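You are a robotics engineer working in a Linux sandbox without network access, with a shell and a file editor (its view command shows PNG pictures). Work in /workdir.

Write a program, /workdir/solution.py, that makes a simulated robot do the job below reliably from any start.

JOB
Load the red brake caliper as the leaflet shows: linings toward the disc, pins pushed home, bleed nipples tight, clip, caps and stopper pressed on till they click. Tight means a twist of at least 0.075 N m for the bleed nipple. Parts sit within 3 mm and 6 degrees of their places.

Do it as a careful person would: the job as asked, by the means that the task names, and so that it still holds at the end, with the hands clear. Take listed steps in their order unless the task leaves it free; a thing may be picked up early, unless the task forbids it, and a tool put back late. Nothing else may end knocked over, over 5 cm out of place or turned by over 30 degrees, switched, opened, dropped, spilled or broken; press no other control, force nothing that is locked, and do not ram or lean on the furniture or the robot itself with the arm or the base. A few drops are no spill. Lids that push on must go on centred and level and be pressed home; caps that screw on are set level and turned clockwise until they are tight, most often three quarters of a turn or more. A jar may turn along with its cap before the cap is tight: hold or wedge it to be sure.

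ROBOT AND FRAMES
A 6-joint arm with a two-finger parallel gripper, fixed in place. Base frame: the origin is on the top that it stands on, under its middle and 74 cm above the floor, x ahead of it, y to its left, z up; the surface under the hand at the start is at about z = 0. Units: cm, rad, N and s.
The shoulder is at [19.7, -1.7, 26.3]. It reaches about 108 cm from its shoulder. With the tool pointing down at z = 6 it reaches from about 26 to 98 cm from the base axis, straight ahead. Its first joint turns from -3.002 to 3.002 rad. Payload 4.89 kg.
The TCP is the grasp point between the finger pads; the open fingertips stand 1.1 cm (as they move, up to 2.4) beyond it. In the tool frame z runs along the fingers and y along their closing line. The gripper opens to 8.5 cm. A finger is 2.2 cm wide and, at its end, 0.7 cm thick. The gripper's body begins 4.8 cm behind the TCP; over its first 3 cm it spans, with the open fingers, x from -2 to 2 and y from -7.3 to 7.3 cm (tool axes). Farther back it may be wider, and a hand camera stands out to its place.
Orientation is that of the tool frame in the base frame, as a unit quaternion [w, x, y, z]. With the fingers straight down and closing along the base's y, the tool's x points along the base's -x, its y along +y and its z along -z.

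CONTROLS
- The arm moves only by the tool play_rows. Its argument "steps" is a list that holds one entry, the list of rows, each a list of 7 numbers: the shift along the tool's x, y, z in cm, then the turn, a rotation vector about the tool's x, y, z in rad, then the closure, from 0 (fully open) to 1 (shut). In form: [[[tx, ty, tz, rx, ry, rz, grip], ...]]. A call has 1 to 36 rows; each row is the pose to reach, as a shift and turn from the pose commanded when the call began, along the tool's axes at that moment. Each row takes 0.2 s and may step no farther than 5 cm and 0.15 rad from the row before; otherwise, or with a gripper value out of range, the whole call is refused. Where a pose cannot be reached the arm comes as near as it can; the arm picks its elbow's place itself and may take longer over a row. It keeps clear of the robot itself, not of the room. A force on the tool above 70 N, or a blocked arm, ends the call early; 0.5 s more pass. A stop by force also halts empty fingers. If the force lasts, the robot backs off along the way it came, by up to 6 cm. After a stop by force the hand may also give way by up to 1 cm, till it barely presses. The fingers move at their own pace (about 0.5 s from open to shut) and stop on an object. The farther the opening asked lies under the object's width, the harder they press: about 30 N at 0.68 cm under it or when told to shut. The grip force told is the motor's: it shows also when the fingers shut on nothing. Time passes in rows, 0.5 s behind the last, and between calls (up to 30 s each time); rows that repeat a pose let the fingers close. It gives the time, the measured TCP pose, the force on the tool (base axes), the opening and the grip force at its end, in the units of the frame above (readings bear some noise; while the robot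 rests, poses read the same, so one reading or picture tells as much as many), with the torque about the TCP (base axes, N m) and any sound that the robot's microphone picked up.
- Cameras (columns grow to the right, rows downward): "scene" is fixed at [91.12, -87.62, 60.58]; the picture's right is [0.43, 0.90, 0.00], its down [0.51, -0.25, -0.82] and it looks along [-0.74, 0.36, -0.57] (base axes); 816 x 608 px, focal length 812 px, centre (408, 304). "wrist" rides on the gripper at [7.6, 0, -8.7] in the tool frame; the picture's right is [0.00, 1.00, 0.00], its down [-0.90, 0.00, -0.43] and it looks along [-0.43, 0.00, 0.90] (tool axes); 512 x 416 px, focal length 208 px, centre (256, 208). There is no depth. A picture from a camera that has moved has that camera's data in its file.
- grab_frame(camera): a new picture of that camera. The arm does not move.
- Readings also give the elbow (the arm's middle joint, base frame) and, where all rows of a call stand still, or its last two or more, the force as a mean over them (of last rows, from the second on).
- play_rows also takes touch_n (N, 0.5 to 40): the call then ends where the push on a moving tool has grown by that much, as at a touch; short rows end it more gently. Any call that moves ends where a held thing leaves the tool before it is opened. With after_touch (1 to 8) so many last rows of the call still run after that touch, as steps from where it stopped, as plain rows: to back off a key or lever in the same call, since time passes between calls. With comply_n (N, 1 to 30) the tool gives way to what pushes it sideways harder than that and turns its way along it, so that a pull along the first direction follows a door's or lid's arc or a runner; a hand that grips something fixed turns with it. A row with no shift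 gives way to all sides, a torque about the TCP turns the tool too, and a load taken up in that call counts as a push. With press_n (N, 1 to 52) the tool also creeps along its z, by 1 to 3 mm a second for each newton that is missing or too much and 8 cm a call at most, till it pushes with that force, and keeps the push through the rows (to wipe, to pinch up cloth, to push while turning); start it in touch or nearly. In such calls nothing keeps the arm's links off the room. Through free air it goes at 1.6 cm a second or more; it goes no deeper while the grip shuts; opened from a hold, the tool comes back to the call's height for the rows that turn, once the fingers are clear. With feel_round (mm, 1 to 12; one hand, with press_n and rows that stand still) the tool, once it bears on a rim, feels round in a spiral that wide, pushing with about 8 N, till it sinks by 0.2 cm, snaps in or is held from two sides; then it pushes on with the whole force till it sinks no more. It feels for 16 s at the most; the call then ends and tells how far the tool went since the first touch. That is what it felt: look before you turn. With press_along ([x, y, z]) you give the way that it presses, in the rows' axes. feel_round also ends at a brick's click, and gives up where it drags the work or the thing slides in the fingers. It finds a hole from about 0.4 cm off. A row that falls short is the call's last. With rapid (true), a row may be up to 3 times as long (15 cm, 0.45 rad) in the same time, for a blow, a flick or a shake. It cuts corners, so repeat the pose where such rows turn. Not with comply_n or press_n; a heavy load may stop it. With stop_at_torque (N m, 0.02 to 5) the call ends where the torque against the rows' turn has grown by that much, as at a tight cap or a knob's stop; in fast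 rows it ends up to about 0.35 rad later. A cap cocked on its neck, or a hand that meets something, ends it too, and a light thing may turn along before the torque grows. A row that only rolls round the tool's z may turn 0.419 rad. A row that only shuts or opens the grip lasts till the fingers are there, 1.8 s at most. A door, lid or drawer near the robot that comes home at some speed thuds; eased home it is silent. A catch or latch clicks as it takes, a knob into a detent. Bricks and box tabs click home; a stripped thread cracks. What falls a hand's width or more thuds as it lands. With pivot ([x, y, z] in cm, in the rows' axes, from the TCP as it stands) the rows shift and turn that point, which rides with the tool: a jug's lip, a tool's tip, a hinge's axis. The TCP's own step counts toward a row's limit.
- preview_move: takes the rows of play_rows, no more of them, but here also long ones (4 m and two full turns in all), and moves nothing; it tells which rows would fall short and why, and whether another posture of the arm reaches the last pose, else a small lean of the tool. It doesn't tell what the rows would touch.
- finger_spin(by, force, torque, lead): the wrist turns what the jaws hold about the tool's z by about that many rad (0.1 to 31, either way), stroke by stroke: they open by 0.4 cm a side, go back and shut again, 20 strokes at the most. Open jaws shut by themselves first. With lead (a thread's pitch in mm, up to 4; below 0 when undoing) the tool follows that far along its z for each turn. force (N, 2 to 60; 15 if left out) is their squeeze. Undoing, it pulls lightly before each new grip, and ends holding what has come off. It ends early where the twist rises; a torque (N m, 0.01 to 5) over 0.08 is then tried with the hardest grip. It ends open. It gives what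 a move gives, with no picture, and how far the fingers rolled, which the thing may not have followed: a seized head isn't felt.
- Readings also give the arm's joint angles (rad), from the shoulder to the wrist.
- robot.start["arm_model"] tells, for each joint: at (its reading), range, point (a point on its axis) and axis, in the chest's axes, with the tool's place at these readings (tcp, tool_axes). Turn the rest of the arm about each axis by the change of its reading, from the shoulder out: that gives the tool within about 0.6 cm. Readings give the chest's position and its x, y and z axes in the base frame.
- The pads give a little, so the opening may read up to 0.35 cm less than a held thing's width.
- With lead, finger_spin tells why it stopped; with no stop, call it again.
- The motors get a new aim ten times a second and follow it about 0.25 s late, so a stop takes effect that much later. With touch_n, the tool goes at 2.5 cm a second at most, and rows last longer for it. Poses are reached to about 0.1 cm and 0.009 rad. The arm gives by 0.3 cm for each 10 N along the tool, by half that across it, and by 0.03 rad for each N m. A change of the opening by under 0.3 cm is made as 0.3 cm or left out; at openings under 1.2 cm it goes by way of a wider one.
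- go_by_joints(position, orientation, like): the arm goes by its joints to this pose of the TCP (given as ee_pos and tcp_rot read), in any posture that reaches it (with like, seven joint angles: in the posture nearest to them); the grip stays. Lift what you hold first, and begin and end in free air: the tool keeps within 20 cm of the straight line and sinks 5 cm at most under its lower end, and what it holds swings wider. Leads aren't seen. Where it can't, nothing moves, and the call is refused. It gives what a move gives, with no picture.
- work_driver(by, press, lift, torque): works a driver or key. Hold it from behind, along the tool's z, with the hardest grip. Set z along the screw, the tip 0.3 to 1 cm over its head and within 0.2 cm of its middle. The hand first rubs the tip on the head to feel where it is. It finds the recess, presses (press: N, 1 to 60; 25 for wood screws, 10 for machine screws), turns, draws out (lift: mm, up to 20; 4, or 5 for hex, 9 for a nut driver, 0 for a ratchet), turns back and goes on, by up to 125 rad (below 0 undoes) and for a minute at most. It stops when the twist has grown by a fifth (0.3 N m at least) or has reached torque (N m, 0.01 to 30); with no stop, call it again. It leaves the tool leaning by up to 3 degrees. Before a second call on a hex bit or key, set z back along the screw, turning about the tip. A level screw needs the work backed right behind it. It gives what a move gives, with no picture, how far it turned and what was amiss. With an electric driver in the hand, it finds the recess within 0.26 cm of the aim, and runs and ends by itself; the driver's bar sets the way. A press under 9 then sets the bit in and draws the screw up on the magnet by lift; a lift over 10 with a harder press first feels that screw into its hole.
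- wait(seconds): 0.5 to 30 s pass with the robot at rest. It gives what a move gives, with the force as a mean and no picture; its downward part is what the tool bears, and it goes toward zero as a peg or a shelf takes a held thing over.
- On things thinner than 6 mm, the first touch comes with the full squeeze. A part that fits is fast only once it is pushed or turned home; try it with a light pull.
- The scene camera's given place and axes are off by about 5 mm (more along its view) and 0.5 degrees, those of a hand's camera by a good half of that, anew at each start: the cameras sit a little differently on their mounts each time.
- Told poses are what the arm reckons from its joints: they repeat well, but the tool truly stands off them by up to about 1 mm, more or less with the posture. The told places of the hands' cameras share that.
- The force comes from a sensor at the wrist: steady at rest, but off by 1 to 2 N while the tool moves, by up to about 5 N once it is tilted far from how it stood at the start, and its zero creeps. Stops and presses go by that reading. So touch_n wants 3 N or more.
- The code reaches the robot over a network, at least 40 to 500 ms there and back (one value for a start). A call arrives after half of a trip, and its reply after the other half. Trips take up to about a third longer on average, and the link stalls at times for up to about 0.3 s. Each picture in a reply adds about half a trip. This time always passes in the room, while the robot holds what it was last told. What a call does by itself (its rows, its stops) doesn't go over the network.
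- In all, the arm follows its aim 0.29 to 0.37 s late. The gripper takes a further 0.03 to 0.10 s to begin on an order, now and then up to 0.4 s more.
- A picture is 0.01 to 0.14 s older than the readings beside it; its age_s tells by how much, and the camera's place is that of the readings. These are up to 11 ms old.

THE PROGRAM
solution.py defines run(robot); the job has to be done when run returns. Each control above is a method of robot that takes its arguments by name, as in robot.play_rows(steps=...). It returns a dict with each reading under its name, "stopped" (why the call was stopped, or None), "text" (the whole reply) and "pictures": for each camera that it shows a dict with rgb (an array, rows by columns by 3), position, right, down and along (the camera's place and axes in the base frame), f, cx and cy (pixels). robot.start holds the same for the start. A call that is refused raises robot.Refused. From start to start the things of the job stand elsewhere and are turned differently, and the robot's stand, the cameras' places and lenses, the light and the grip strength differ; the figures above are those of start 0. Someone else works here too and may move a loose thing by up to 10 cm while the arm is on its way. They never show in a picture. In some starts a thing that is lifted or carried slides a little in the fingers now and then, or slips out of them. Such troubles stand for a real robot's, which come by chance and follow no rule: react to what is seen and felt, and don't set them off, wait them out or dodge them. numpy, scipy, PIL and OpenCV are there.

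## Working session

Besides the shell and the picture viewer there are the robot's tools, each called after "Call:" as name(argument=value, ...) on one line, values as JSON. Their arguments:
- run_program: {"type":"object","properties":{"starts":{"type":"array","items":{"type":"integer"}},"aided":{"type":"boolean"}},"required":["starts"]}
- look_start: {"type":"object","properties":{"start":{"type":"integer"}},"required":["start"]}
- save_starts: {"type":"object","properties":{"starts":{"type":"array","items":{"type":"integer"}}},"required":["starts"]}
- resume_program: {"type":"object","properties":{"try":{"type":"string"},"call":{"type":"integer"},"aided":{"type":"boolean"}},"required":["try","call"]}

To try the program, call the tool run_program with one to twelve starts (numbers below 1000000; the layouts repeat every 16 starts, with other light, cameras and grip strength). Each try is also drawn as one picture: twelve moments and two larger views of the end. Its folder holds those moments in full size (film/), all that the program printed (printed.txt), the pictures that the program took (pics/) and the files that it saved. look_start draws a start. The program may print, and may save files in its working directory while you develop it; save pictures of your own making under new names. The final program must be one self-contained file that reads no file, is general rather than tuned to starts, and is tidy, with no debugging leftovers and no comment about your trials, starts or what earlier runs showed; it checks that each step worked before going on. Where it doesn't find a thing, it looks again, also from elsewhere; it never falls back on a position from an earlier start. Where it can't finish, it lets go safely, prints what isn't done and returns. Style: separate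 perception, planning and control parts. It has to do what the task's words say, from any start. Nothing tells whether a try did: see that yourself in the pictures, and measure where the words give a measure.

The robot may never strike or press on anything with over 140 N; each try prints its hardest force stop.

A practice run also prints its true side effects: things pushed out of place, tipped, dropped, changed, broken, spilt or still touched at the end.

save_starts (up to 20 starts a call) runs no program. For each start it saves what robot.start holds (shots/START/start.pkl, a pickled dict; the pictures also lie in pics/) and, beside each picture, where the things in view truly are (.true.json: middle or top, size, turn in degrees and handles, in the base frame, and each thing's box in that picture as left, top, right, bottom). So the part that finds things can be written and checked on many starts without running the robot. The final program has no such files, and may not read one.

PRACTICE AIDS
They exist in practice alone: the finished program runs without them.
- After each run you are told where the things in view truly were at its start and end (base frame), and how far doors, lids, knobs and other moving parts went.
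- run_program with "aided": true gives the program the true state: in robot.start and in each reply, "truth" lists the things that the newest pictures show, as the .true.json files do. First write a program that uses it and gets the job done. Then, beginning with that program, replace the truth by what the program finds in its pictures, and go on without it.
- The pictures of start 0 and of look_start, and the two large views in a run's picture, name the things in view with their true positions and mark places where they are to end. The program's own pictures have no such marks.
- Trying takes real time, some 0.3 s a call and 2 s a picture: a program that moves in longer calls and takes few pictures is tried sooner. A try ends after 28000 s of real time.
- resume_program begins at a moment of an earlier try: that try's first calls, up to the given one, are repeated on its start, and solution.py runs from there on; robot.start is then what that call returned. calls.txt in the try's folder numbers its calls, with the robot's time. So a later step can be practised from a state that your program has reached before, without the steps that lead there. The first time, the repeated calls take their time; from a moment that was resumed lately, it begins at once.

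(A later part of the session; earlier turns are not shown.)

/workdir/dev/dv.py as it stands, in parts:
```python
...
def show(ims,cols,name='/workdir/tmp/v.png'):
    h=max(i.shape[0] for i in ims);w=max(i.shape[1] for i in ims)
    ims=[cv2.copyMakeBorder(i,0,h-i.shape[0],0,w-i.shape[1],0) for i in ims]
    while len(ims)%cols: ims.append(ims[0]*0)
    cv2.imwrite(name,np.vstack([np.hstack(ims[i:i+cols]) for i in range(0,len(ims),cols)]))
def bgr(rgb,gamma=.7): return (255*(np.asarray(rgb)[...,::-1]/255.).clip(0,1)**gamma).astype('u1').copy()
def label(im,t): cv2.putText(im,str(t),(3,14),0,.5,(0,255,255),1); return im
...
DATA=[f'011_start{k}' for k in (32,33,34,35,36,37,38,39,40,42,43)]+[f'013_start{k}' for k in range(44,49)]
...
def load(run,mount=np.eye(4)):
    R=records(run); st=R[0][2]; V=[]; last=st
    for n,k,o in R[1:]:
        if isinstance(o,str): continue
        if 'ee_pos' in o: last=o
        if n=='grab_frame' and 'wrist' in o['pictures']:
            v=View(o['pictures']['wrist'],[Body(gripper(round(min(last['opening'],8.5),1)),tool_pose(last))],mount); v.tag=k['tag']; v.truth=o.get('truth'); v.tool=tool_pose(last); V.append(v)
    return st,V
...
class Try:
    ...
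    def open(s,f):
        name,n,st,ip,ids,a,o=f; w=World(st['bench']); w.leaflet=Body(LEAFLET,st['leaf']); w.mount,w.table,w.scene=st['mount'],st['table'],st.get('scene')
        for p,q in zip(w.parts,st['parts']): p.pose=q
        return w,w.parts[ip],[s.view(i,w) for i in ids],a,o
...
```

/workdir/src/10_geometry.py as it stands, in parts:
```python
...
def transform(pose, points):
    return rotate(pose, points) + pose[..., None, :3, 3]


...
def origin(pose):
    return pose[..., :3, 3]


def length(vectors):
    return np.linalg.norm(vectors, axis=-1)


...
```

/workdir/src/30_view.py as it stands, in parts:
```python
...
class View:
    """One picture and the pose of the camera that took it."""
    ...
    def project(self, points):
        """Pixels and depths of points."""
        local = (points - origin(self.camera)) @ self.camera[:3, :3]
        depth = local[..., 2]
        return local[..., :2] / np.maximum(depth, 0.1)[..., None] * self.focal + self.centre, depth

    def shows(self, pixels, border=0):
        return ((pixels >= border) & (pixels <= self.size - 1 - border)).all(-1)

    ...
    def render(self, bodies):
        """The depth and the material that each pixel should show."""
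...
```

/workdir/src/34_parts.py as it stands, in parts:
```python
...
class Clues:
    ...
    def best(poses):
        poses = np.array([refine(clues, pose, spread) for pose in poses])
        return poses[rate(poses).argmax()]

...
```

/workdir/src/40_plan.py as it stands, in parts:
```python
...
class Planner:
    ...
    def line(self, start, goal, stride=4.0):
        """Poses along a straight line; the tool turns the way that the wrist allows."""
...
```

```bash
cd /workdir; cat src/42_grips.py src/50_hand.py src/52_scout.py
```

```text
@dataclass
class Grasp:
    """How to take a part."""
    tool: np.ndarray
    held: np.ndarray            # the part's pose in the tool frame
    width: float
    opening: float


@dataclass
class Place:
    """Where to let go of a part, and how to get it there."""
    pose: np.ndarray
    toll: float                 # the cost of what is left to do from there
    way: np.ndarray
    run_up: float               # from how far before it the part is moved by feel
    caught: float               # how far before it the part may come to a stop
    gap: float | None = None    # None where the part is only laid down for a better grip


class GripPlanner:
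    """Chooses how to take a part so that it can be put in, by way of the table if need be."""
    NARROWNESS = np.array([np.inf, 6, 3, 1.2, 0.3, 0, 0])

    def __init__(self, planner, world, part):
        self.planner, self.terrain, self.stores = planner, world.terrain(part), world.free_stores(part)
        self.kind, self.seat, self.way = kind, seat, way = part.kind, part.seat, part.way
        self.stages = []
        self.seats = [Place(shift(-gap * way) @ seat, 3 * (gap - kind.releases[0]), way,
                            kind.entry + 0.6 - gap, kind.caught - gap, gap) for gap in kind.releases]

    def crowding(self, terrain, tools, opening):
        """A cost for how close the hand comes to anything."""
        close, wide = hand_points(round(opening, 2))
        fingers = terrain.grade(transform(tools, close), 0.07)
        cost, free = self.NARROWNESS[fingers], fingers > 0
        body = terrain.grade(transform(tools[free], wide), 0.35)
        cost[free] += self.NARROWNESS[np.maximum(body - 1, np.minimum(body, 1))]
        return cost

    def strain(self, tools, level=1):
        """A cost for slanted poses, and for those at the end of the arm's reach."""
        cost = 0.6 * (tilt(tools) / (45 * DEG)) ** 2 + level * (tools[..., 2, 1] / 0.26) ** 2
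        spare, _, links = self.planner.arm.posture(tools)
        spare = np.minimum(spare, self.planner.arm.posture(shift(0, 0, 7) @ tools)[0])
        clear = self.terrain.above(links, self.terrain.arm_layer).min(-1) > 0
        cost += np.clip(2 - spare, 0, 2) + self.planner.distaste(tools)
        return np.where(clear & (spare > 0), cost, np.inf)

    def costs(self, grips, widths, pose, around=None):
        """Per grip and symmetry: the cost of holding the part at a pose, and the best opening.

        To take the part, the open fingers have to keep clear of the terrain `around` it.
        """
        terrain, level, plays = self.terrain, *((1, (0.7, 1.4)) if around else (4, (0.5,)))
        tools = pose @ self.kind.symmetries @ grips[:, None]
        costs, openings = np.full(tools.shape[:2], np.inf), np.zeros(tools.shape[:2])
        fair = (tilt(tools) < 66 * DEG) & (np.abs(tools[..., 2, 1]) < 0.6 / level)
        for width in np.unique(widths):
            tips = list(itertools.product((-1.1, 1.1), (-width / 2, width / 2), [fingertip(width)]))
            chosen = fair & (widths == width)[:, None]
            chosen[chosen] = terrain.grade(transform(tools[chosen], np.array(tips)), 0.07) > 0
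            costs[chosen] = self.strain(tools[chosen], level)
            chosen &= costs < np.inf
            choices = np.clip(width + np.array(plays), 1.3, OPEN)
            opened = np.array([self.crowding(around or terrain, tools[chosen], choice)
                               for choice in choices])
            costs[chosen] += np.maximum(self.crowding(terrain, tools[chosen], width), opened.min(0))
            openings[chosen] = choices[opened.argmin(0)]
        return costs, openings

    def free_spot(self):
        """A bare place on the table in front of the caliper."""
        spots = transform(self.terrain.bench, np.mgrid[-14:18, -20:-11, :1].reshape(3, -1).T)
        room = self.terrain.above(spots, -self.terrain.room(0))
        return spots[np.argmax(np.minimum(room, 7) - 0.03 * length(spots - origin(self.seat)))]

    def resting_places(self):
        """Where the part can be laid down: on the table, or in one of its racks that is free."""
        kind, spot = self.kind, self.free_spot()
        places = [Place(shift(spot + fall * Z) @ turn(Z, heading) @ rest, 3 * fall, -Z, 1.2, 1.1)
                  for rest in kind.rests for fall in (0, 0.5)
                  for heading in circle(1 if kind.turns > 2 and rest[2, 2] > 0.9 else 8)]
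        return places + [Place(store, 0, -Z, 2.6, 0.9) for store in self.stores]

    def add_stages(self, ahead):
        """Adds resting places. Tells for each grip what then lies ahead of it at the least."""
        (grips, widths, flaws), places = self.kind.grips, self.resting_places()
        falls = np.array([place.toll for place in places])
        holds, takes = (np.array([self.costs(grips, widths, shift(0, 0, -sunk) @ place.pose)[0].min(1)
                                  for place, sunk in zip(places, sinks)])
                        for sinks in (0 * falls, falls / 3))
        for _ in range(3):
            tolls = 4 + falls + (takes + flaws + ahead).min(1)
            ahead = np.minimum(ahead, (holds + tolls[:, None]).min(0))
        self.stages = [replace(place, toll=toll) for place, toll in zip(places, tolls)]
        return ahead

    def direct_costs(self):
        """For each grip, the cost of putting the part straight into its seat."""
        grips, widths, _ = self.kind.grips
        return np.min([self.costs(grips, widths, place.pose)[0].min(1) + place.toll
                       for place in self.seats], 0)

    def grasp(self, pose, around):
        """The best way to take the part from a pose, or None."""
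        grips, widths, flaws = self.kind.grips
        if self.kind.turns > 2:
            pose = pose @ turn(Z, np.arctan2(pose[2, 1], pose[2, 0]))
        costs, openings = self.costs(grips, widths, pose, around)
        first = costs.min(1) + flaws
        if first.min() == np.inf:
            return None
        ahead = self.direct_costs()
        if (first + ahead).min() > first.min() + (ahead + flaws).min() + 4:
            ahead = self.add_stages(ahead)
        best = np.argmin(first + ahead)
        if first[best] + ahead[best] == np.inf:
            return None
        turned = costs[best].argmin()
        return Grasp(pose @ self.kind.symmetries[turned] @ grips[best], inverse(grips[best]),
                     widths[best], openings[best, turned])

    def place(self, grasp, places):
        """The best of some places for a part as it now sits in the hand, or None."""
        costs = np.array([self.costs(inverse(grasp.held)[None], np.array([grasp.width]),
                                     place.pose)[0][0] + place.toll for place in places])
        best, turned = np.unravel_index(costs.argmin(), costs.shape)
        if costs.min() == np.inf:
            return None
        return replace(places[best], pose=places[best].pose @ self.kind.symmetries[turned])

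    def rest(self, grasp):
        """The best place to lay the part down as it now sits in the hand, or None."""
        if not self.stages:
            self.add_stages(self.direct_costs())
        return self.place(grasp, self.stages)

    def way_in(self, place):
        """The poses through which the part goes to a place, from where it can meet nothing."""
        gap, aside = self.kind.lead_in
        if place.gap is None or not aside:
            return [shift(-place.run_up * place.way) @ place.pose, place.pose]
        across = self.terrain.bench[:3, 1]
        aside *= across * np.sign(origin(self.seat - self.terrain.bench) @ across)
        return [shift(aside - back * place.way) @ place.pose
                for back in (place.run_up, gap - place.gap)] + [place.pose]

    def offsets(self, way):
        """Sideways shifts to try where the part meets a rim, the smallest first."""
        across = np.array([np.cross(self.terrain.bench[:3, 0], way), self.terrain.bench[:3, 0]])
        return np.concatenate([radius * rotate(turn(Z, circle(count)), X)[:, :2] @ across
                               for radius, count in ((0, 1), (0.13, 6), (0.26, 10), (0.39, 12))])

    def easiest(self, tools, opening):
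        """The least crowded and least strained of some tool poses."""
        costs = (self.strain(tools) + np.minimum(self.crowding(self.terrain, tools, opening), 50)
                 + 0.15 * self.planner.arm.posture(tools)[1] ** 2)
        if costs.min() == np.inf:
            raise Trouble(f"cannot reach the {self.kind.name}")
        return tools[costs.argmin()]

    def over(self, point, opening):
        """A pose from straight above, with the fingertips at a point."""
        tools = self.terrain.bench[:3, :3] @ upright((0, 0, 0), circle(24))[:, :3, :3]
        return self.easiest(rigid(tools, point) @ shift(0, 0, -fingertip(opening)), opening)

    def poke(self):
        """The pose in which the shut fingers touch the part when it is home."""
        crown = origin(self.seat @ shift(0, 0, self.kind.crown))
        if self.way[2] < -0.5:
            return self.over(crown, 0)
        heading = np.arctan2(self.way[1], self.way[0])
        return self.easiest(upright(crown - 1.1 * self.way + (fingertip(0) - 0.7) * Z,
                                    heading + circle(2)), 0)


# ======================================================================================
# Control
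# ======================================================================================

def tool_pose(reply):
    return rigid(Rotation.from_quat(np.roll(reply["tcp_rot"], -1)).as_matrix(), reply["ee_pos"])


class Hand:
    """Sends motions to the robot and keeps its latest readings."""

    def __init__(self, robot):
        self.robot, self.clicks = robot, 0
        self._read(robot.start)
        self.aim, self.asked, self.unloaded = self.pose, min(self.opening, OPEN), self.force

    def _read(self, reply):
        self.pose, self.opening = tool_pose(reply), reply["opening"]
        self.force, self.stopped = np.array(reply["ft_force"]), reply["stopped"]
        self.joints = np.array(reply["joint angles"])
        self.clicks += any(word in str(reply.get("heard")) for word in ("snap", "click"))
        self.short = any(key.startswith("out of reach") for key in reply)

    def _call(self, control, **arguments):
        try:
            reply = getattr(self.robot, control)(**arguments)
        except self.robot.Refused as refusal:
            raise Trouble(f"the robot refused a move: {refusal}") from None
        self._read(reply)
        if self.stopped and "left the tool" in self.stopped:
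            self.aim = self.pose
            raise Slipped("it slipped out of the fingers")
        return reply

    def body(self):
        return Body(gripper(round(min(self.opening, OPEN), 1)), self.pose)

    def picture(self, camera):
        return self.robot.grab_frame(camera=camera)["pictures"][camera]

    def play(self, path, **options):
        """Follows a path. Tells whether it got to the end of it."""
        path, closure = np.array(path), float(np.clip(1 - self.asked / OPEN, 0, 1))
        while len(path):
            rows = untwist(inverse(self.aim) @ path[:36])
            count = np.argmax(np.r_[length(rows[:, 3:]) > 2.6, True])
            self._call("play_rows", steps=[[row + [closure] for row in rows[:count].tolist()]],
                       **options)
            if "on the row's line" in str(self.stopped):
                way = unit(origin(path[count - 1] - self.aim))
                self.aim = shift(way * dot(origin(self.pose - self.aim), way)) @ self.aim
                return False
            if self.stopped or self.short:
                self.aim = self.pose
                return False
            self.aim, path = path[count - 1], path[count:]
        return True

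    def glide(self, goal, stride=1.0, **options):
        """Moves along a straight line. Tells whether it got there."""
        step = untwist(inverse(self.aim) @ goal)
        count = int(max(length(step[:3]) / stride, length(step[3:]) / 0.1)) + 1
        return self.play(self.aim @ twist(np.linspace(0, step, count + 1)[1:]), **options)

    def set_opening(self, opening):
        if opening != self.asked:
            self.asked = opening
            self.play([self.aim])

    def note_free_air(self):
        """Zeroes the force, and draws the aim, which every stop blurs, toward the measured pose."""
        self.aim = self.aim @ twist(0.25 * untwist(inverse(self.aim) @ self.pose))
        self.unloaded = self.force

    def resistance(self, way):
        return dot(self.unloaded - self.force, way)

    def advance(self, goal, limit=4, stride=0.15):
        """Moves straight on till something resists with that force. Tells whether nothing did."""
        way = unit(origin(goal) - origin(self.aim))
        for _ in range(8):
            if self.glide(goal, stride, touch_n=limit) and self.resistance(way) < limit:
                return True
            if self.short:
                raise Trouble("the arm did not get to its place")
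            ahead = dot(origin(goal) - origin(self.aim), way)
            self.glide(shift(min(0.1 + 0.04 * limit, ahead) * way) @ self.aim, 0.15)
            if self.resistance(way) > 0.8 * limit:
                break
        self.ease_off(way)
        return False

    def press(self, way, force):
        """Pushes on till it clicks or the force is reached. Tells how far it then had got."""
        clicks = self.clicks
        for _ in range(force // 3 + 8):
            if self.clicks > clicks or self.resistance(way) > force:
                break
            self.glide(shift(0.18 * way) @ self.aim, 0.1)
        deepest = self.pose
        self.ease_off(way)
        return deepest

    def ease_off(self, way):
        """Takes back as much of the aim as the arm has not been able to follow."""
        lag = max(dot(origin(self.aim) - origin(self.pose), way), 0)
        self.glide(shift(-lag * way) @ self.aim, 0.3)

    def spin(self, angle, torque):
        """Screws in what lies between the jaws. Tells whether the torque came, and after how far."""
        reply = self._call("finger_spin", by=angle, force=15, torque=torque, lead=1.0)
        self.aim, self.asked = self.pose, self.opening
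        return "rose to the torque" in str(self.stopped), abs(reply.get("fingers rolled", 0))


class Scout:
    """Moves the hand through free air and keeps the world up to date with its camera."""
    # Heading and pitch in degrees, and distance, of the views that calibrate the camera.
    ROUND_THE_CALIPER = ((-140, 0, 20), (-90, -18, 21), (-90, 25, 19), (0, -15, 22), (0, 45, 22),
                         (90, 45, 21), (120, 10, 20))
    SURE, LIKELY = 0.3, 0.18

    def __init__(self, hand, planner):
        self.hand, self.planner, self.world = hand, planner, None

    def travel(self, goal, terrain, load=None):
        """Goes to a pose through free air."""
        hand = self.hand
        for _ in range(3):
            routes = self.planner.routes(terrain, hand.aim, goal, round(hand.opening, 1), load)
            path = next(routes, None)
            if path is None:
                break
            if hand.play(path):
                hand.note_free_air()
                return
            if hand.stopped:
                raise Trouble(f"the arm was stopped on its way: {hand.stopped}")
            hand.glide(shift(0, 0, 4) @ hand.pose, 2)
        self.planner.shunned.append(goal)
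        raise Trouble("the arm did not get to its place")

    def view(self):
        hand, world = self.hand.body(), self.world
        return View(self.hand.picture("wrist"), [hand], world.mount, world.table)

    def side_view(self):
        hand, first = self.hand.body(), self.world.overview
        return View(self.hand.picture("scene"), [hand], inverse(first.told) @ first.camera,
                    first.table)

    def tour(self, tools, terrain):
        """Pictures from those of the poses that can be reached."""
        views = []
        self.hand.set_opening(OPEN)
        for tool in tools:
            try:
                self.travel(tool, terrain)
            except Trouble:
                if self.hand.stopped:
                    raise
            else:
                views.append(self.view())
        if not views:
            raise Trouble("found no place to look from")
        return views

    def look_at(self, spots, heights, count, part=None):
        """Pictures of some spots, or of the part that they outline."""
        terrain, cover = self.world.terrain(), self.world.terrain(part)
        spots = spots + np.maximum(0.5 - cover.above(spots, cover.height), 0)[:, None] * Z
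        return self.tour(self.planner.viewpoints(terrain, cover, self.hand.pose, spots, heights,
                                                 count, part is not None), terrain)

    def close_ups(self, part, count=3):
        corners = transform(part.pose, part.shape.corners)
        octants = rotate(part.pose, np.array(list(itertools.product((-1, 1), repeat=3))))
        spots = np.r_[corners[np.argmax(corners @ octants.T, 0)], [origin(part.pose)]]
        return self.look_at(spots, np.array([11.5, 14, 17, 21]) + 0.8 * part.shape.radius, count,
                            part)

    def sweep(self, heights, count):
        """Pictures of the whole bench."""
        spots = np.mgrid[-27:35:3, -21:19:3, :1].reshape(3, -1).T
        return self.look_at(transform(self.world.bench.pose, spots), heights, count)

    def find_bench(self):
        """Finds the caliper from afar, then from above, then from close by."""
        overview = View(self.hand.picture("scene"))
        pose, rating = spot_bench(overview)
        if rating < 0.3:
            raise Trouble("cannot find the caliper")
        world, seen_at = World(pose), pose
        self.world = world
        above = self.planner.aimed(pose @ shift(0, 0, 4), -90, 25, 38)
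        top, = self.tour([shift(0, 0, max(32 - above[2, 3], 0)) @ above], world.terrain())
        pose, rating = spot_bench(top)
        world.place_bench(pose)
        terrain = world.terrain()
        tools = np.array([self.planner.aimed(pose @ shift(0, 0, 4), *outlook)
                          for outlook in self.ROUND_THE_CALIPER])
        views = self.tour(tools[self.planner.allows(terrain, tools)], terrain) + [top]
        if world.learn_bench(views) < 0.35:
            raise Trouble("cannot make out the caliper")
        world.learn_scene(overview, seen_at)
        return views

    def survey(self):
        """Learns where the bench, the leaflet and the loose parts are."""
        views, world = self.find_bench(), self.world
        views += self.sweep((22, 28), 8)
        world.leaflet = Body(LEAFLET, spot_leaflet(views, world.bench))
        for part in sorted(world.parts, key=lambda part: part.shape is CAP):
            if part.pose is None:
                part.pose = next((pose for pose, _ in world.candidates(part, views, 5)), None)

    def confirm(self, part):
        """Fits a part anew to close-ups of its last known place. Tells how sure that is."""
        pose, rating = self.world.fit_lying(part, self.close_ups(part))
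        if rating > 0:
            part.pose = pose
        return rating / part.kind.clarity

    def guesses(self, part):
        """Poses that a part may have: its last one, those round about, then those anywhere."""
        if part.pose is not None:
            around = origin(part.pose) + np.mgrid[-12:13:3, -12:13:3, :1].reshape(3, -1).T
            yield part.pose
            views = self.look_at(around[np.abs(transform(inverse(self.world.bench.pose), around)
                                               - (0, -5, 0))[:, 1] < 24], (20, 26), 4)
            yield from (pose for pose, _ in self.world.candidates(part, views, 6)[:2])
        for heights, count in (((22, 28), 8), ((16, 19), 14)):
            views = self.sweep(heights, count)
            yield from (pose for pose, _ in self.world.candidates(part, views, 10)[:3])

    def locate(self, part):
        """Finds a part's exact pose, wherever it has got to."""
        best, likeliest = self.LIKELY, None
        for part.pose in self.guesses(part):
            rating = self.confirm(part)
            if rating > self.SURE:
                return
            if rating > best:
                best, likeliest = rating, part.pose
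        part.pose = likeliest
        if likeliest is None:
            raise Lost("cannot find it")
```

```bash
cd /workdir; cat src/54_job.py; cat dev/trace.py dev/rec.py dev/dv.py dev/ed.py dev/sm.sh dev/lg.sh; ls dev runs
```

```text
class Fitting:
    """The work of getting one part into its seat."""
    TRIES, TORQUE = 10, 0.18

    def __init__(self, scout, part):
        self.scout, self.hand, self.world = scout, scout.hand, scout.world
        self.part, self.kind, self.seat = part, part.kind, part.seat
        self.way, self.grasp = part.way, None

    def planner(self):
        return GripPlanner(self.scout.planner, self.world, self.part)

    def carry_out(self):
        """Takes one step after the other with the part, till it is home.

        A part that is captive in the caliper is checked by touch, any other by sight as well.
        """
        part = self.part
        for _ in range(self.TRIES):
            try:
                if not (self.kind.captive and part.gap() < np.inf):
                    self.scout.locate(part)
                if part.gap() == np.inf:
                    self.transfer()
                elif part.fast and part.gap() < 0.3:
                    return
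                else:
                    self.drive_home()
            except Lost:
                break
            except Trouble as trouble:
                print(f"{self.kind.name}: {trouble}")
                self.let_go()
        raise Trouble(f"could not fit the {self.kind.name}")

    def transfer(self):
        """Takes the part to its seat, or lays it down if it needs another grip."""
        planner, self.part.fast = self.planner(), False
        grasp = planner.grasp(self.part.pose, self.world.terrain())
        if grasp is None:
            raise Trouble("found no way to take it")
        self.take(grasp)
        if not self.deliver(planner, lambda: planner.place(grasp, planner.seats + planner.stages)):
            self.scout.planner.shunned.append(grasp.tool)
            if not self.deliver(planner, lambda: planner.rest(grasp)):
                raise Trouble("found no place for it")
        self.let_go()

    def deliver(self, planner, choose):
        """Carries the part to the place chosen for its present hold. Tells whether it is there."""
        for _ in range(4):
            place = choose()
            if place is None:
                return False
            before = planner.way_in(place)[0] @ inverse(self.grasp.held)
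            self.scout.travel(shift(0, 0, 1.5) @ before, planner.terrain,
                              Body(self.kind.shape, self.grasp.held))
            if self.check_hold() < 0.25:
                break
        return self.insert(planner, place)

    def take(self, grasp):
        hand, terrain = self.hand, self.world.terrain()
        lacking = 1 - self.scout.planner.headroom(terrain, grasp.tool[None], grasp.opening)[0]
        hand.set_opening(grasp.opening)
        self.scout.travel(shift(0, 0, max(lacking, 2)) @ grasp.tool, terrain)
        pose, rating = self.world.fit_in_place(self.part, [self.scout.view()], self.part.pose[None],
                                               looseness(self.part.pose, 0.12))
        if rating is not None and (rating < 0 or length(origin(pose - self.part.pose)) > 0.4):
            raise Trouble("it has been moved")
        self.lower(grasp.tool)
        hand.set_opening(0)
        self.grasp = grasp
        if not max(grasp.width - 0.55, 0.08) < hand.opening < grasp.width + 0.35:
            self.scout.planner.shunned.append(grasp.tool)
            raise Trouble("the fingers missed it")
        grasp.held = shift(dot(origin(grasp.tool - hand.pose), hand.pose[:3, :3].T) * (1, 0, 1)
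                           ) @ grasp.held
        if not hand.advance(shift(0, 0, 2.5) @ hand.aim, 12, 0.4):
            raise Trouble("it is stuck")
        self.check_hold()

    def lower(self, tool):
        """Lowers the empty hand to a pose beside the part."""
        hand = self.hand
        if hand.advance(shift(0, 0, 1.5) @ tool, 5, 0.4):
            if hand.advance(tool) or hand.pose[2, 3] < tool[2, 3] + 0.12:
                return
        self.scout.planner.shunned.append(tool)
        raise Trouble("the fingers met something")

    def check_hold(self):
        """Measures how the part sits in the fingers. Tells how far it has moved there."""
        hand, grasp, part = self.hand, self.grasp, self.part
        part.pose = before = hand.pose @ grasp.held
        if hand.opening < max(grasp.width - 0.55, 0.08):
            raise Slipped("it is no longer in the fingers")
        if part.shape is SHIM:      # it stands edge-on to the wrist camera
            return 0
        views = [self.scout.view()] + [self.scout.side_view() for _ in range(self.kind.captive)]
        part.pose, _ = self.world.fit_held(part, views, hand.pose, grasp)
        grasp.held = inverse(hand.pose) @ part.pose
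        return length(transform(part.pose, part.shape.corners)
                      - transform(before, part.shape.corners)).max()

    def insert(self, planner, place):
        """Feels the part into a place, as far as the fingers can take it. Tells whether it went."""
        hand, kind, way, clicks = self.hand, self.kind, place.way, self.hand.clicks
        before, *goals = planner.way_in(place) @ inverse(self.grasp.held)
        if not hand.advance(before, 5, 0.4):
            return False
        aside = np.zeros(3)
        for goal in goals:
            for aside in aside + planner.offsets(way):
                hand.glide(shift(aside - dot(origin(goal - hand.aim), way) * way) @ goal, 0.15)
                free = hand.advance(shift(aside) @ goal, kind.nudge)
                if free or dot(origin(goals[-1] - hand.pose), way) < place.caught:
                    break
                hand.glide(shift(-0.25 * way) @ hand.aim)
            else:
                hand.advance(shift(aside) @ before, 12, 0.4)
                return False
        if kind.clicks and place.gap == 0 and tilt(hand.pose) < 20 * DEG:
            hand.press(way, kind.push)
        self.part.fast = hand.clicks > clicks
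        return True

    def let_go(self):
        """Opens the fingers, if they hold the part, and lifts the hand clear."""
        hand, grasp = self.hand, self.grasp
        if grasp is not None:
            self.part.pose, self.grasp = hand.pose @ grasp.held, None
            hand.set_opening(float(np.clip(grasp.width + 0.5, 1.3, OPEN)))
        terrain = self.world.terrain()
        lacking = 1.5 - min(self.scout.planner.headroom(terrain, hand.aim[None], opening)[0]
                            for opening in (0, OPEN))
        clear = shift(0, 0, lacking) @ hand.aim
        for opening in (hand.asked, hand.asked + 0.6, hand.asked + 1.5, 0) if lacking > 0 else ():
            hand.set_opening(min(opening, OPEN))
            if hand.advance(clear, 12, 0.4):
                break

    def drive_home(self):
        planner = self.planner()
        if self.kind.shape is NIPPLE:
            self.screw(planner.over(origin(self.seat) - 0.1 * Z, 2.6))
        else:
            self.poke(planner.poke())
        self.let_go()

    def poke(self, tool):
        """Pushes the part home with the shut fingers, and feels how far in it is."""
        hand, part, clicks = self.hand, self.part, self.hand.clicks
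        before = shift(-(part.gap() + 0.8) * self.way) @ tool
        hand.set_opening(0)
        self.scout.travel(shift(0, 0, 2) @ before, self.world.terrain())
        if not hand.advance(before, 5, 0.4) and self.way[2] > -0.5:
            part.pose = shift(-1.5 * self.way) @ part.pose
            raise Trouble("the fingers met something")
        if hand.advance(shift(0.6 * self.way) @ tool) and hand.clicks == clicks:
            part.pose = None
            raise Trouble("it is not in its seat")
        gap = dot(origin(tool - hand.press(self.way, self.kind.push)), self.way)
        hand.glide(shift(-0.5 * self.way) @ hand.aim)
        part.pose = shift(-max(gap, 0) * self.way) @ self.seat
        part.fast = hand.clicks > clicks or gap < 0.15

    def screw(self, tool):
        """Turns the nipple till it is tight, and till it stays so at a second try."""
        hand = self.hand
        hand.set_opening(2.6)
        self.scout.travel(shift(0, 0, 3.5) @ tool, self.world.terrain())
        self.lower(tool)
        for _ in range(8):
            tight, rolled = hand.spin(2 * np.pi, self.TORQUE)
            self.part.fast = tight and rolled < 0.5
            if self.part.fast:
                return
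            hand.glide(rigid(hand.aim[:3, :3], origin(tool)))
        raise Trouble("it does not come tight")


def run(robot):
    scout = Scout(Hand(robot), Planner(robot.start))
    try:
        scout.survey()
        for part in scout.world.parts:
            Fitting(scout, part).carry_out()
    except Trouble as trouble:
        print(f"Stopped: {trouble}")
    scout.hand.glide(shift(0, 0, 6) @ scout.hand.aim)

_NAMES={'pad':'caliper pad','shim':'pad shim','pin':'pad pin','clip':'spring clip','bleed nipple':'bleed nipple','cap':'dust cap','stopper':'port stopper'}
_R=None; _W=None; _fits=None; _TB=None
def print(*a):
    log('!!',_R.n,*a)
def _b3(p): return origin(inverse(_W.bench.pose)@p)
def _truth(part,pose,far=99):
    c=[t for t in _R.truth or [] if t['name']==_NAMES[part.kind.name]]
    if not c or _TB is None or pose is None: return ''
    d=[origin(inverse(_TB)@shift(t['centre']))-_b3(pose) for t in c]; i=np.argmin(length(np.array(d)))
    return f'truth-est {d[i]} t{c[i].get("tilt",0)}'+' far'*bool(length(d[i])>far)
def _wrap(cls,name,after):
    f=getattr(cls,name)
    def g(self,*a,**k):
        try: o=f(self,*a,**k)
        except Trouble as e:
            if cls is not Hand: log(' ',_R.n,name,'raised',e)
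            raise
        after(self,o,*a,**k); return o
    setattr(cls,name,g)
def _state(w): return dict(bench=w.bench.pose,leaf=w.leaflet.pose,mount=w.mount,table=w.table,scene=w.overview and (inverse(w.overview.told)@w.overview.camera,w.overview.table),parts=[p.pose for p in w.parts])
def _fit(name):
    def after(w,o,part,views,*a):
        ids=[v.id for v in (views if isinstance(views,list) else [views])]
        _pk.dump((name,_R.n,_state(w),w.parts.index(part),ids,[getattr(x,'__dict__',x) for x in a],o),_fits); _fits.flush()
        if name=='candidates': log(' ',_R.n,name,part.kind.name,*['%s %.2f'%(_b3(p).round(1),r) for p,r in o[:4]]); return
        if o[0] is None: log(' ',_R.n,name,None); return
        d=untwist(inverse(part.pose)@o[0]) if part.pose is not None else np.zeros(6)
        (name!='fit_held' or length(d)>1e-4 or 'far' in _truth(part,o[0],.3)) and log(' ',_R.n,name,part.kind.name,_b3(o[0]),'z',(inverse(w.bench.pose)@o[0])[:3,2],'r=%s'%(o[1] and round(float(o[1]),2)),'moved %.2f %.0fdeg'%(length(d[:3]),length(d[3:] if part.kind.turns<3 else d[3:5])/DEG),_truth(part,o[0]))
    _wrap(World,name,after)
for _n in('candidates','fit_lying','fit_held'): _fit(_n)
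def _viewed(s,v): v.id=_R.n
_wrap(Scout,'view',_viewed)
def _learned(w,o,views):
    global _W,_TB
    _W=w; log('bench',origin(w.bench.pose),'agree %.2f'%o,len(views),'mount',untwist(w.mount))
    pins=[t for t in _R.start.get('truth') or [] if t['name']=='pad pin']
    if pins:
        B=turn(Z,pins[0]['yaw']*DEG); O=np.mean(np.unique([t['centre'] for t in pins],axis=0),0)-B[:3,:3]@[16.81,6.4,0]; O[2]=0; _TB=shift(O)@B
_wrap(World,'learn_bench',_learned)
def _hs(h): return '%s F%s w%.2f'%(_b3(h.pose) if _W else '',(h.force-h.unloaded).round(1),h.opening)
_wrap(Hand,'advance',lambda h,o,goal,*a:o or log('   ',_R.n,'blocked %.2f before'%length(origin(goal-h.pose)),_hs(h)))
_wrap(Hand,'press',lambda h,o,*a:log('   ',_R.n,'press',_b3(o),'clicks',h.clicks))
_wrap(Hand,'spin',lambda h,o,*a:log('   ',_R.n,'spin',o,_hs(h),h.stopped))
_wrap(Hand,'play',lambda h,o,*a,**k:(h.short and log('   ',_R.n,'SHORT',_hs(h),[v[:150] for k,v in _R.last.items() if k.startswith('out of')]),_R.last.get('heard') and log('   ',_R.n,'heard',_R.last['heard'])))
_wrap(GripPlanner,'grasp',lambda p,g,*a:log(' ',_R.n,'grasp',g and '%s tilt %.0f w%.1f o%.1f'%(_b3(g.tool),tilt(g.tool)/DEG,g.width,g.opening),'stages' if p.stages else ''))
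_wrap(GripPlanner,'place',lambda p,o,g,*a:log(' ',_R.n,'place',o and '%s gap %s tilt %.0f'%(_b3(o.pose),o.gap,tilt(o.pose@inverse(g.held))/DEG),'w%.2f'%_R.last['opening']))
_wrap(Fitting,'carry_out',lambda f,o:log('HOME',f.kind.name,_R.n,'t=%.0f'%_R.last['clock'],'gap %.2f'%f.part.gap()))
_wrap(Fitting,'poke',lambda f,o,t:log(' ',_R.n,'poke',_b3(t),f.part.fast,'gap %.2f'%f.part.gap()))
_wrap(Scout,'survey',lambda s,o:log('surveyed',_R.n,'t=%.0f'%_R.last['clock'],'leaflet',untwist(inverse(_W.bench.pose)@_W.leaflet.pose)[[0,1,5]]))
_wrap(Scout,'side_view',_viewed)
_run=run
def run(robot):
    global _R,_fits
    _R=Rec(robot); _fits=open('fits.pkl','wb')
    try: _run(_R)
    except Exception:
        import traceback; log('CRASH',traceback.format_exc())
    log('END',_R.n,'t=%.0f'%_R.last['clock'],'cpu %.0f'%_t.process_time())

# ---------------- dev only ----------------
import pickle as _pk, builtins as _b, time as _t
np.set_printoptions(precision=2,suppress=True,linewidth=190)
def log(*a):
    with open('log.txt','a') as f: _b.print(*a,file=f)
class Rec:
    def __init__(s,r):
        s.r=r; s.start=r.start; s.Refused=r.Refused; s.f=open('rec.pkl','wb'); _pk.dump(('start',{},r.start),s.f); s.n=0; s.tag=''; s.last=r.start; s.truth=r.start.get('truth')
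    def __getattr__(s,name):
        def call(**kw):
            s.n+=1
            try: o=getattr(s.r,name)(**kw)
            except s.Refused as e:
                _pk.dump((name,dict(kw,tag=s.tag),str(e)),s.f); s.f.flush(); raise
            _pk.dump((name,dict(kw,tag=s.tag),dict(o)),s.f); s.f.flush()
            if 'clock' in o: s.last=o
            if o.get('truth') is not None: s.truth=o['truth']
            return o
        return call
"""dev helpers: load the source parts into one namespace"""
import glob,os,pickle,sys,time
import numpy as np,cv2
np.set_printoptions(precision=3,suppress=True,linewidth=170)
for _f in sorted(glob.glob('/workdir/src/*.py')): exec(compile(open(_f).read(),_f,'exec'))
if os.path.exists('/workdir/tmp/v.png'): os.remove('/workdir/tmp/v.png')
def show(ims,cols,name='/workdir/tmp/v.png'):
    h=max(i.shape[0] for i in ims);w=max(i.shape[1] for i in ims)
    ims=[cv2.copyMakeBorder(i,0,h-i.shape[0],0,w-i.shape[1],0) for i in ims]
    while len(ims)%cols: ims.append(ims[0]*0)
    cv2.imwrite(name,np.vstack([np.hstack(ims[i:i+cols]) for i in range(0,len(ims),cols)]))
def bgr(rgb,gamma=.7): return (255*(np.asarray(rgb)[...,::-1]/255.).clip(0,1)**gamma).astype('u1').copy()
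def label(im,t): cv2.putText(im,str(t),(3,14),0,.5,(0,255,255),1); return im
def records(run):
    f=open(f'/workdir/runs/{run}/rec.pkl','rb'); out=[]
    while True:
        try: out.append(pickle.load(f))
        except (EOFError,pickle.UnpicklingError): return out
DATA=[f'011_start{k}' for k in (32,33,34,35,36,37,38,39,40,42,43)]+[f'013_start{k}' for k in range(44,49)]
def true_bench(T):
    pins=[t for t in T if t['name']=='pad pin']; yaw=pins[0]['yaw']*DEG
    B=turn(Z,yaw); O=np.mean(np.unique([t['centre'] for t in pins],axis=0),0)-B[:3,:3]@[16.81,6.4,0]; O[2]=0; return shift(O)@B
def load(run,mount=np.eye(4)):
    R=records(run); st=R[0][2]; V=[]; last=st
    for n,k,o in R[1:]:
        if isinstance(o,str): continue
        if 'ee_pos' in o: last=o
        if n=='grab_frame' and 'wrist' in o['pictures']:
            v=View(o['pictures']['wrist'],[Body(gripper(round(min(last['opening'],8.5),1)),tool_pose(last))],mount); v.tag=k['tag']; v.truth=o.get('truth'); v.tool=tool_pose(last); V.append(v)
    return st,V
def wire(im,view,body,col=(0,255,0),s=1,off=(0,0)):
    e=body.shape.edges; eye=transform(inverse(body.pose),origin(view.camera)[None])[0]
    a,b=(dot(e[:,k:k+3],eye-e[:,:3])>0 for k in(6,9)); e=e[(a!=b)|(a&(e[:,13]>0))]; e=e[~self_hidden(body.shape,eye,e[:,:3])]
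    p,d=view.project(transform(body.pose,e[:,:3]))
    for q in ((p[d>1]+.5-off)*s-.5): cv2.circle(im,tuple(np.round(q*8).astype(int)),5,col,-1,cv2.LINE_AA,3)
    return im
def crop(view,c,half,size=200,bodies=(),gamma=.7,img=None):
    p,d=view.project(np.array(c)); h=int(half*view.focal/max(d,3))+1; x,y=np.round(p).astype(int)-h; s=size/(2*h)
    im=cv2.warpAffine(bgr(view.rgb,gamma) if img is None else img,np.array([[s,0,(.5-x)*s-.5],[0,s,(.5-y)*s-.5]]),(size,size),flags=cv2.INTER_CUBIC)
    for b in bodies: wire(im,view,b,s=s,off=(x,y))
    return im
SH={'dust cap':CAP,'bleed nipple':NIPPLE,'spring clip':CLIP,'port stopper':STOPPER,'caliper pad':PAD,'pad shim':SHIM,'pad pin':PIN}
def setup(run):
    m,P=pickle.load(open('/workdir/tmp/cal.pkl','rb'))[run]; st,V=load(run,m); B=P
    fixed=[Body(BENCH,P)]+[Body(PAD,B@shift(-18.5,v,4.05)) for v in(-4.1,.7)]+[Body(SHIM,B@shift(-18.5,v,4.6)) for v in(5.7,9.9)]+[Body(PIN,B@shift(u,6.4,2.3)@turn(X,np.pi/2)) for u in(15,18.6)]
    tb=table_colour([copy.copy(v).expect(fixed) for v in V if v.tag in('top','cal')],B)
    for v in V: v.table=tb
    return st,V,B,fixed
def fits(run):
    f=open(f'/workdir/runs/{run}/fits.pkl','rb'); out=[]
    while True:
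        try: out.append(pickle.load(f))
        except (EOFError,pickle.UnpicklingError): return out
class Try:
    def __init__(s,run): s.run=run; s.R=records(run); s.F=fits(run)
    def view(s,i,w):
        last=next(o for n,k,o in s.R[i::-1] if not isinstance(o,str) and 'ee_pos' in o); o=s.R[i][2]
        cam,=o['pictures']; v=View(o['pictures'][cam],[Body(gripper(round(min(last['opening'],8.5),1)),tool_pose(last))],*((w.mount,w.table) if cam=='wrist' else w.scene)); v.truth=o.get('truth'); v.tool=tool_pose(last); return v
    def case(s,n,name=None):
        return s.open(next(f for f in s.F if f[1]>=n and name in(None,f[0])))
    def open(s,f):
        name,n,st,ip,ids,a,o=f; w=World(st['bench']); w.leaflet=Body(LEAFLET,st['leaf']); w.mount,w.table,w.scene=st['mount'],st['table'],st.get('scene')
        for p,q in zip(w.parts,st['parts']): p.pose=q
        return w,w.parts[ip],[s.view(i,w) for i in ids],a,o
def evim(win,shape): return (127+127*np.max(evidence(win,[s.material for s in shape.solids]),0)).astype('u1')[...,None].repeat(3,2)
"""sub(file, old, new): exact single replacement in src"""
def sub(f,a,b):
    import glob
    f=glob.glob(f'/workdir/src/{f}*')[0] if '/' not in f else f
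    s=open(f).read(); assert s.count(a)==1,(f,s.count(a),a[:60]); open(f,'w').write(s.replace(a,b))
def between(f,a,b,new):
    import glob
    f=glob.glob(f'/workdir/src/{f}*')[0] if '/' not in f else f
    s=open(f).read(); assert s.count(a)==1,(f,s.count(a),a[:60]); i=s.index(a); j=s.index(b,i+1) if b else len(s); open(f,'w').write(s[:i]+new+s[j:])
#!/bin/bash
# sm.sh NNN [width]: one line per start
for d in $(ls -d /workdir/runs/$1_start* | sort -t t -k4 -V); do echo "== ${d##*start}: $(grep -h '^!!\|^HOME\|^END\|^CRASH' $d/log.txt | sed -E 's/^HOME (bleed )?([a-z]{3})[a-z]* ([0-9]+).*/\U\2\E\3/; s/^!! ([0-9]+) [a-z ]*: /\1:/; s/it slipped out of the fingers/SLIP/; s/found no way to take it/noway/; s/it has been moved/moved/; s/the fingers //; s/ t=.*//' | cut -c1-40 | tr '\n' ' ' | cut -c1-${2:-600})"; done
#!/bin/bash
# lg.sh start from to : log lines by call number
f=$(ls -d /workdir/runs/*_start$1 | tail -1)/log.txt; [[ $1 == *_* ]] && f=/workdir/runs/$1/log.txt
awk -v a=$2 -v b=$3 '{n=($1=="!!"||$1=="END"||$1=="surveyed")?$2:($1=="HOME"?($3+0?$3:$4):$1)} (n+0>=a && n+0<=b) || /CRASH|File|Error/' $f | sed -E 's/ +/ /g; s/\[ /[/g; s/ \]/]/g; s/truth-est/te/; s/fit_//; s/moved /mv/' | cut -c1-${4:-150}
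dev:
_e.py
_t.py
ba.py
calls.py
dv.py
e1.py
e2.py
e3.py
e4.py
e5.py
e6.py
e7.py
e8.py
ed.py
fake.py
lay.py
lg.sh
lib0.py
meas.py
mont.py
rec.py
rect.py
replay.py
sm.sh
t1.py
t_big.py
t_cal.py
t_case.py
t_col.py
t_find.py
t_habit.py
t_hold.py
t_loc.py
t_mod.py
t_none.py
t_plan.py
t_scene.py
t_shim.py
t_slide.py
t_track.py
t_v.py
texts.py
trace.py
vf.py
vh.py

runs:
002_start1
003_start2
004_start2
005_start2
006_start18
006_start2
006_start3
006_start5
006_start6
006_start7
007_start3
008_start2
009_start3
010_start3
011_start32
011_start33
011_start34
011_start35
011_start36
011_start37
011_start38
011_start39
011_start40
011_start41
011_start42
011_start43
013_start41
013_start44
013_start45
013_start46
013_start47
013_start48
014_start41
014_start57
015_start41
015_start57
016_start32
016_start33
016_start37
016_start38
017_start2
017_start3
017_start5
017_start7
018_start2
018_start3
018_start5
018_start7
019_start0
019_start1
019_start2
019_start3
019_start4
019_start6
019_start7
019_start8
020_start0
020_start1
020_start2
020_start3
020_start4
020_start6
020_start7
020_start8
021_start0
021_start1
021_start10
021_start11
021_start13
021_start2
021_start3
021_start4
021_start5
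021_start6
021_start7
021_start8
```

```bash
cd /workdir; cat dev/_t.py; cat dev/replay.py; cat dev/t_plan.py; free -m
```

```text
from dv import *
ims=[]
for run in ('021_start10','021_start7'):
    T=Try(run); w,p,V,a,o=T.case(30,'fit_lying')
    ids=[i for i,(n,k,o) in enumerate(T.R) if n=='grab_frame' and 'wrist' in o['pictures']]
    g=np.moveaxis(np.mgrid[-60:60:.16,-45:40:.16,:1],0,-1)[:,:,0]; P=transform(w.bench.pose,g); acc=np.zeros(g.shape[:2]+(3,)); best=np.zeros(g.shape[:2])
    for i in ids[:16]+ids[-40:]+[1]:
        v=T.view(i,w); px,d=v.project(P); m=v.render(v.hand)[1]; x,y=np.float32(px[...,0]),np.float32(px[...,1])
        ok=v.shows(px,1)&(d>3)&(cv2.remap(cv2.dilate(m,np.ones((9,9),'u1')),x,y,0)!=HAND)
        q=ok*(origin(v.camera)[2]/length(P-origin(v.camera)))**2*(1 if i<34 else .3); s=q>best; best[s]=q[s]; acc[s]=cv2.remap(v.rgb,x,y,1)[s]
    im=bgr(acc.transpose(1,0,2)[::-1])
    for u in range(-50,60,10): cv2.putText(im,str(u),(int((u+60)/.16),520),0,.4,(0,255,255)); cv2.line(im,(int((u+60)/.16),505),(int((u+60)/.16),531),(0,255,255))
    for u in range(-40,40,10): cv2.putText(im,'_'+str(u),(0,int((40-u)/.16)),0,.4,(0,255,255))
    ims.append(im)
show(ims,2)
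"""dry run: kinematic robot that answers with the nearest recorded picture (smoke test for crashes)"""
import sys,os,pickle,numpy as np
sys.path.insert(0,'/workdir/dev'); from fake import Fake
f=open(f'/workdir/runs/{sys.argv[1]}/rec.pkl','rb'); R=[]
while True:
    try: R.append(pickle.load(f))
    except EOFError: break
P=[o['pictures']['wrist'] for n,k,o in R if n=='grab_frame' and 'wrist' in o['pictures']]
from scipy.spatial.transform import Rotation
class F(Fake):
    def __init__(s): s.start=R[0][2]; s.p=np.array(s.start['ee_pos']); s.R=Rotation.from_quat(np.roll(s.start['tcp_rot'],-1)); s.t=0; s.w=None
    def play_rows(s,steps,**k):
        o=Fake.play_rows(s,steps,**k); G=g['_G'] if '_G' in g else None
        if o['opening']<.01 and G: o['opening']=G.width
        return o
    def finger_spin(s,**k): return dict(s.play_rows([[[0,0,0,0,0,0,.7]]]),stopped='rose to the torque')
    def grab_frame(s,camera):
        if camera=='scene': return {'pictures':s.start['pictures']}
        c=s.p+s.R.apply([7.6,0,-8.7]); r=s.R.apply([0,1,0])
        return {'pictures':{camera:min(P,key=lambda p:np.linalg.norm(p['position']-c)+10*np.linalg.norm(p['right']-r))}}
os.makedirs('/workdir/tmp/f',exist_ok=True); os.chdir('/workdir/tmp/f'); open('log.txt','w')
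g={}; exec(compile(open('/workdir/solution.py').read(),'solution.py','exec'),g)
g['_wrap'](g['GripPlanner'],'grasp',lambda p,o,*a:g.__setitem__('_G',o))
if len(sys.argv)>2:
    W=g['World']; ps=lambda w,part,*a:(part.pose,.5)
    W.fit_held=ps; W.fit_lying=ps; W.fit_seated=lambda w,part,v:(part.seat,.6); W.fit_in_place=ps
    def adv(h,goal,limit=4,stride=.15):
        h.glide(goal,stride); return not(h.asked==0 and limit==4 and h.opening<.05)
    g['Hand'].advance=adv
    def press(h,way,f): h.clicks+=1; return g['shift'](-.6*way)@h.pose
    g['Hand'].press=press
    _p=g['Fitting'].poke
    def poke(f,t): g['_G']=None; return _p(f,t)
    g['Fitting'].poke=poke
g['run'](F())
from dv import *
def setw(run,n):
    T=Try(run); w,p,V,a,o=T.case(n,'fit_lying'); return T,w,p,Planner(T.R[0][2])
def plan(w,pl,p,pose=None,tag=''):
    if pose is not None: p.pose=pose
    t0=time.time(); G=GripPlanner(pl,w,p); g=G.grasp(p.pose,w.terrain()); B=inverse(w.bench.pose)
    if g is None: print(tag,p.kind.name,'None'); return G,g
    i=np.argmin(np.abs(p.kind.grips[0]-inverse(g.held)).sum((1,2))); q=G.place(g,G.seats+G.stages)
    print(tag,p.kind.name,origin(B@p.pose).round(1),'tilt %.0f w%.1f flaw %.1f grip'%(tilt(g.tool)/DEG,g.width,p.kind.grips[2][i]),origin(inverse(g.held)@shift(0,0,fingertip(g.width))).round(2),'->',q and (origin(B@q.pose).round(1).tolist(),q.gap,'tilt %.0f'%(tilt(q.pose@inverse(g.held))/DEG)),'%.0fs'%(time.time()-t0)); return G,g
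if __name__=='__main__':
  for a in sys.argv[1:]:
    run,*ns=a.split(':'); T=Try(run); pl=Planner(T.R[0][2])
    for n in ns:
        w,p,V,_,o=T.case(int(n),'fit_lying'); plan(w,pl,p,w.fit_lying(p,V)[0],n)
               total        used        free      shared  buff/cache   available
Mem:            3984         349        3223          13         644        3635
Swap:              0           0           0
```

```bash
cd /workdir/dev; cat > _t.py <<'E'
from dv import *
ims=[]
C=pickle.load(open('/workdir/tmp/cal.pkl','rb'))
for run in DATA:
    m,B=C[run]; st,V=load(run,m)
    c=.4
    g=np.moveaxis(np.mgrid[-60:60:c,-45:40:c,:1],0,-1)[:,:,0]; P=transform(B,g); acc=np.zeros(g.shape[:2]+(3,)); best=np.zeros(g.shape[:2])
    sc=View(st['pictures']['scene'])
    for v in V+[sc]:
        px,d=v.project(P); mm=v.render(v.hand)[1]; x,y=np.float32(px[...,0]),np.float32(px[...,1])
        ok=v.shows(px,1)&(d>3)&(cv2.remap(cv2.dilate(mm,np.ones((9,9),'u1')),x,y,0)!=HAND)
        q=ok*(origin(v.camera)[2]/length(P-origin(v.camera)))**2*(.1 if v is sc else 1); s=q>best; best[s]=q[s]; acc[s]=cv2.remap(v.rgb,x,y,1)[s]
    im=bgr(acc.transpose(1,0,2)[::-1])
    for u in (-40,37): cv2.line(im,(int((u+60)/c),0),(int((u+60)/c),300),(0,255,255))
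    ims.append(label(im,int(run[-2:])%16))
show(ims,4)
E
python3 _t.py
```

```text
(no output)
```

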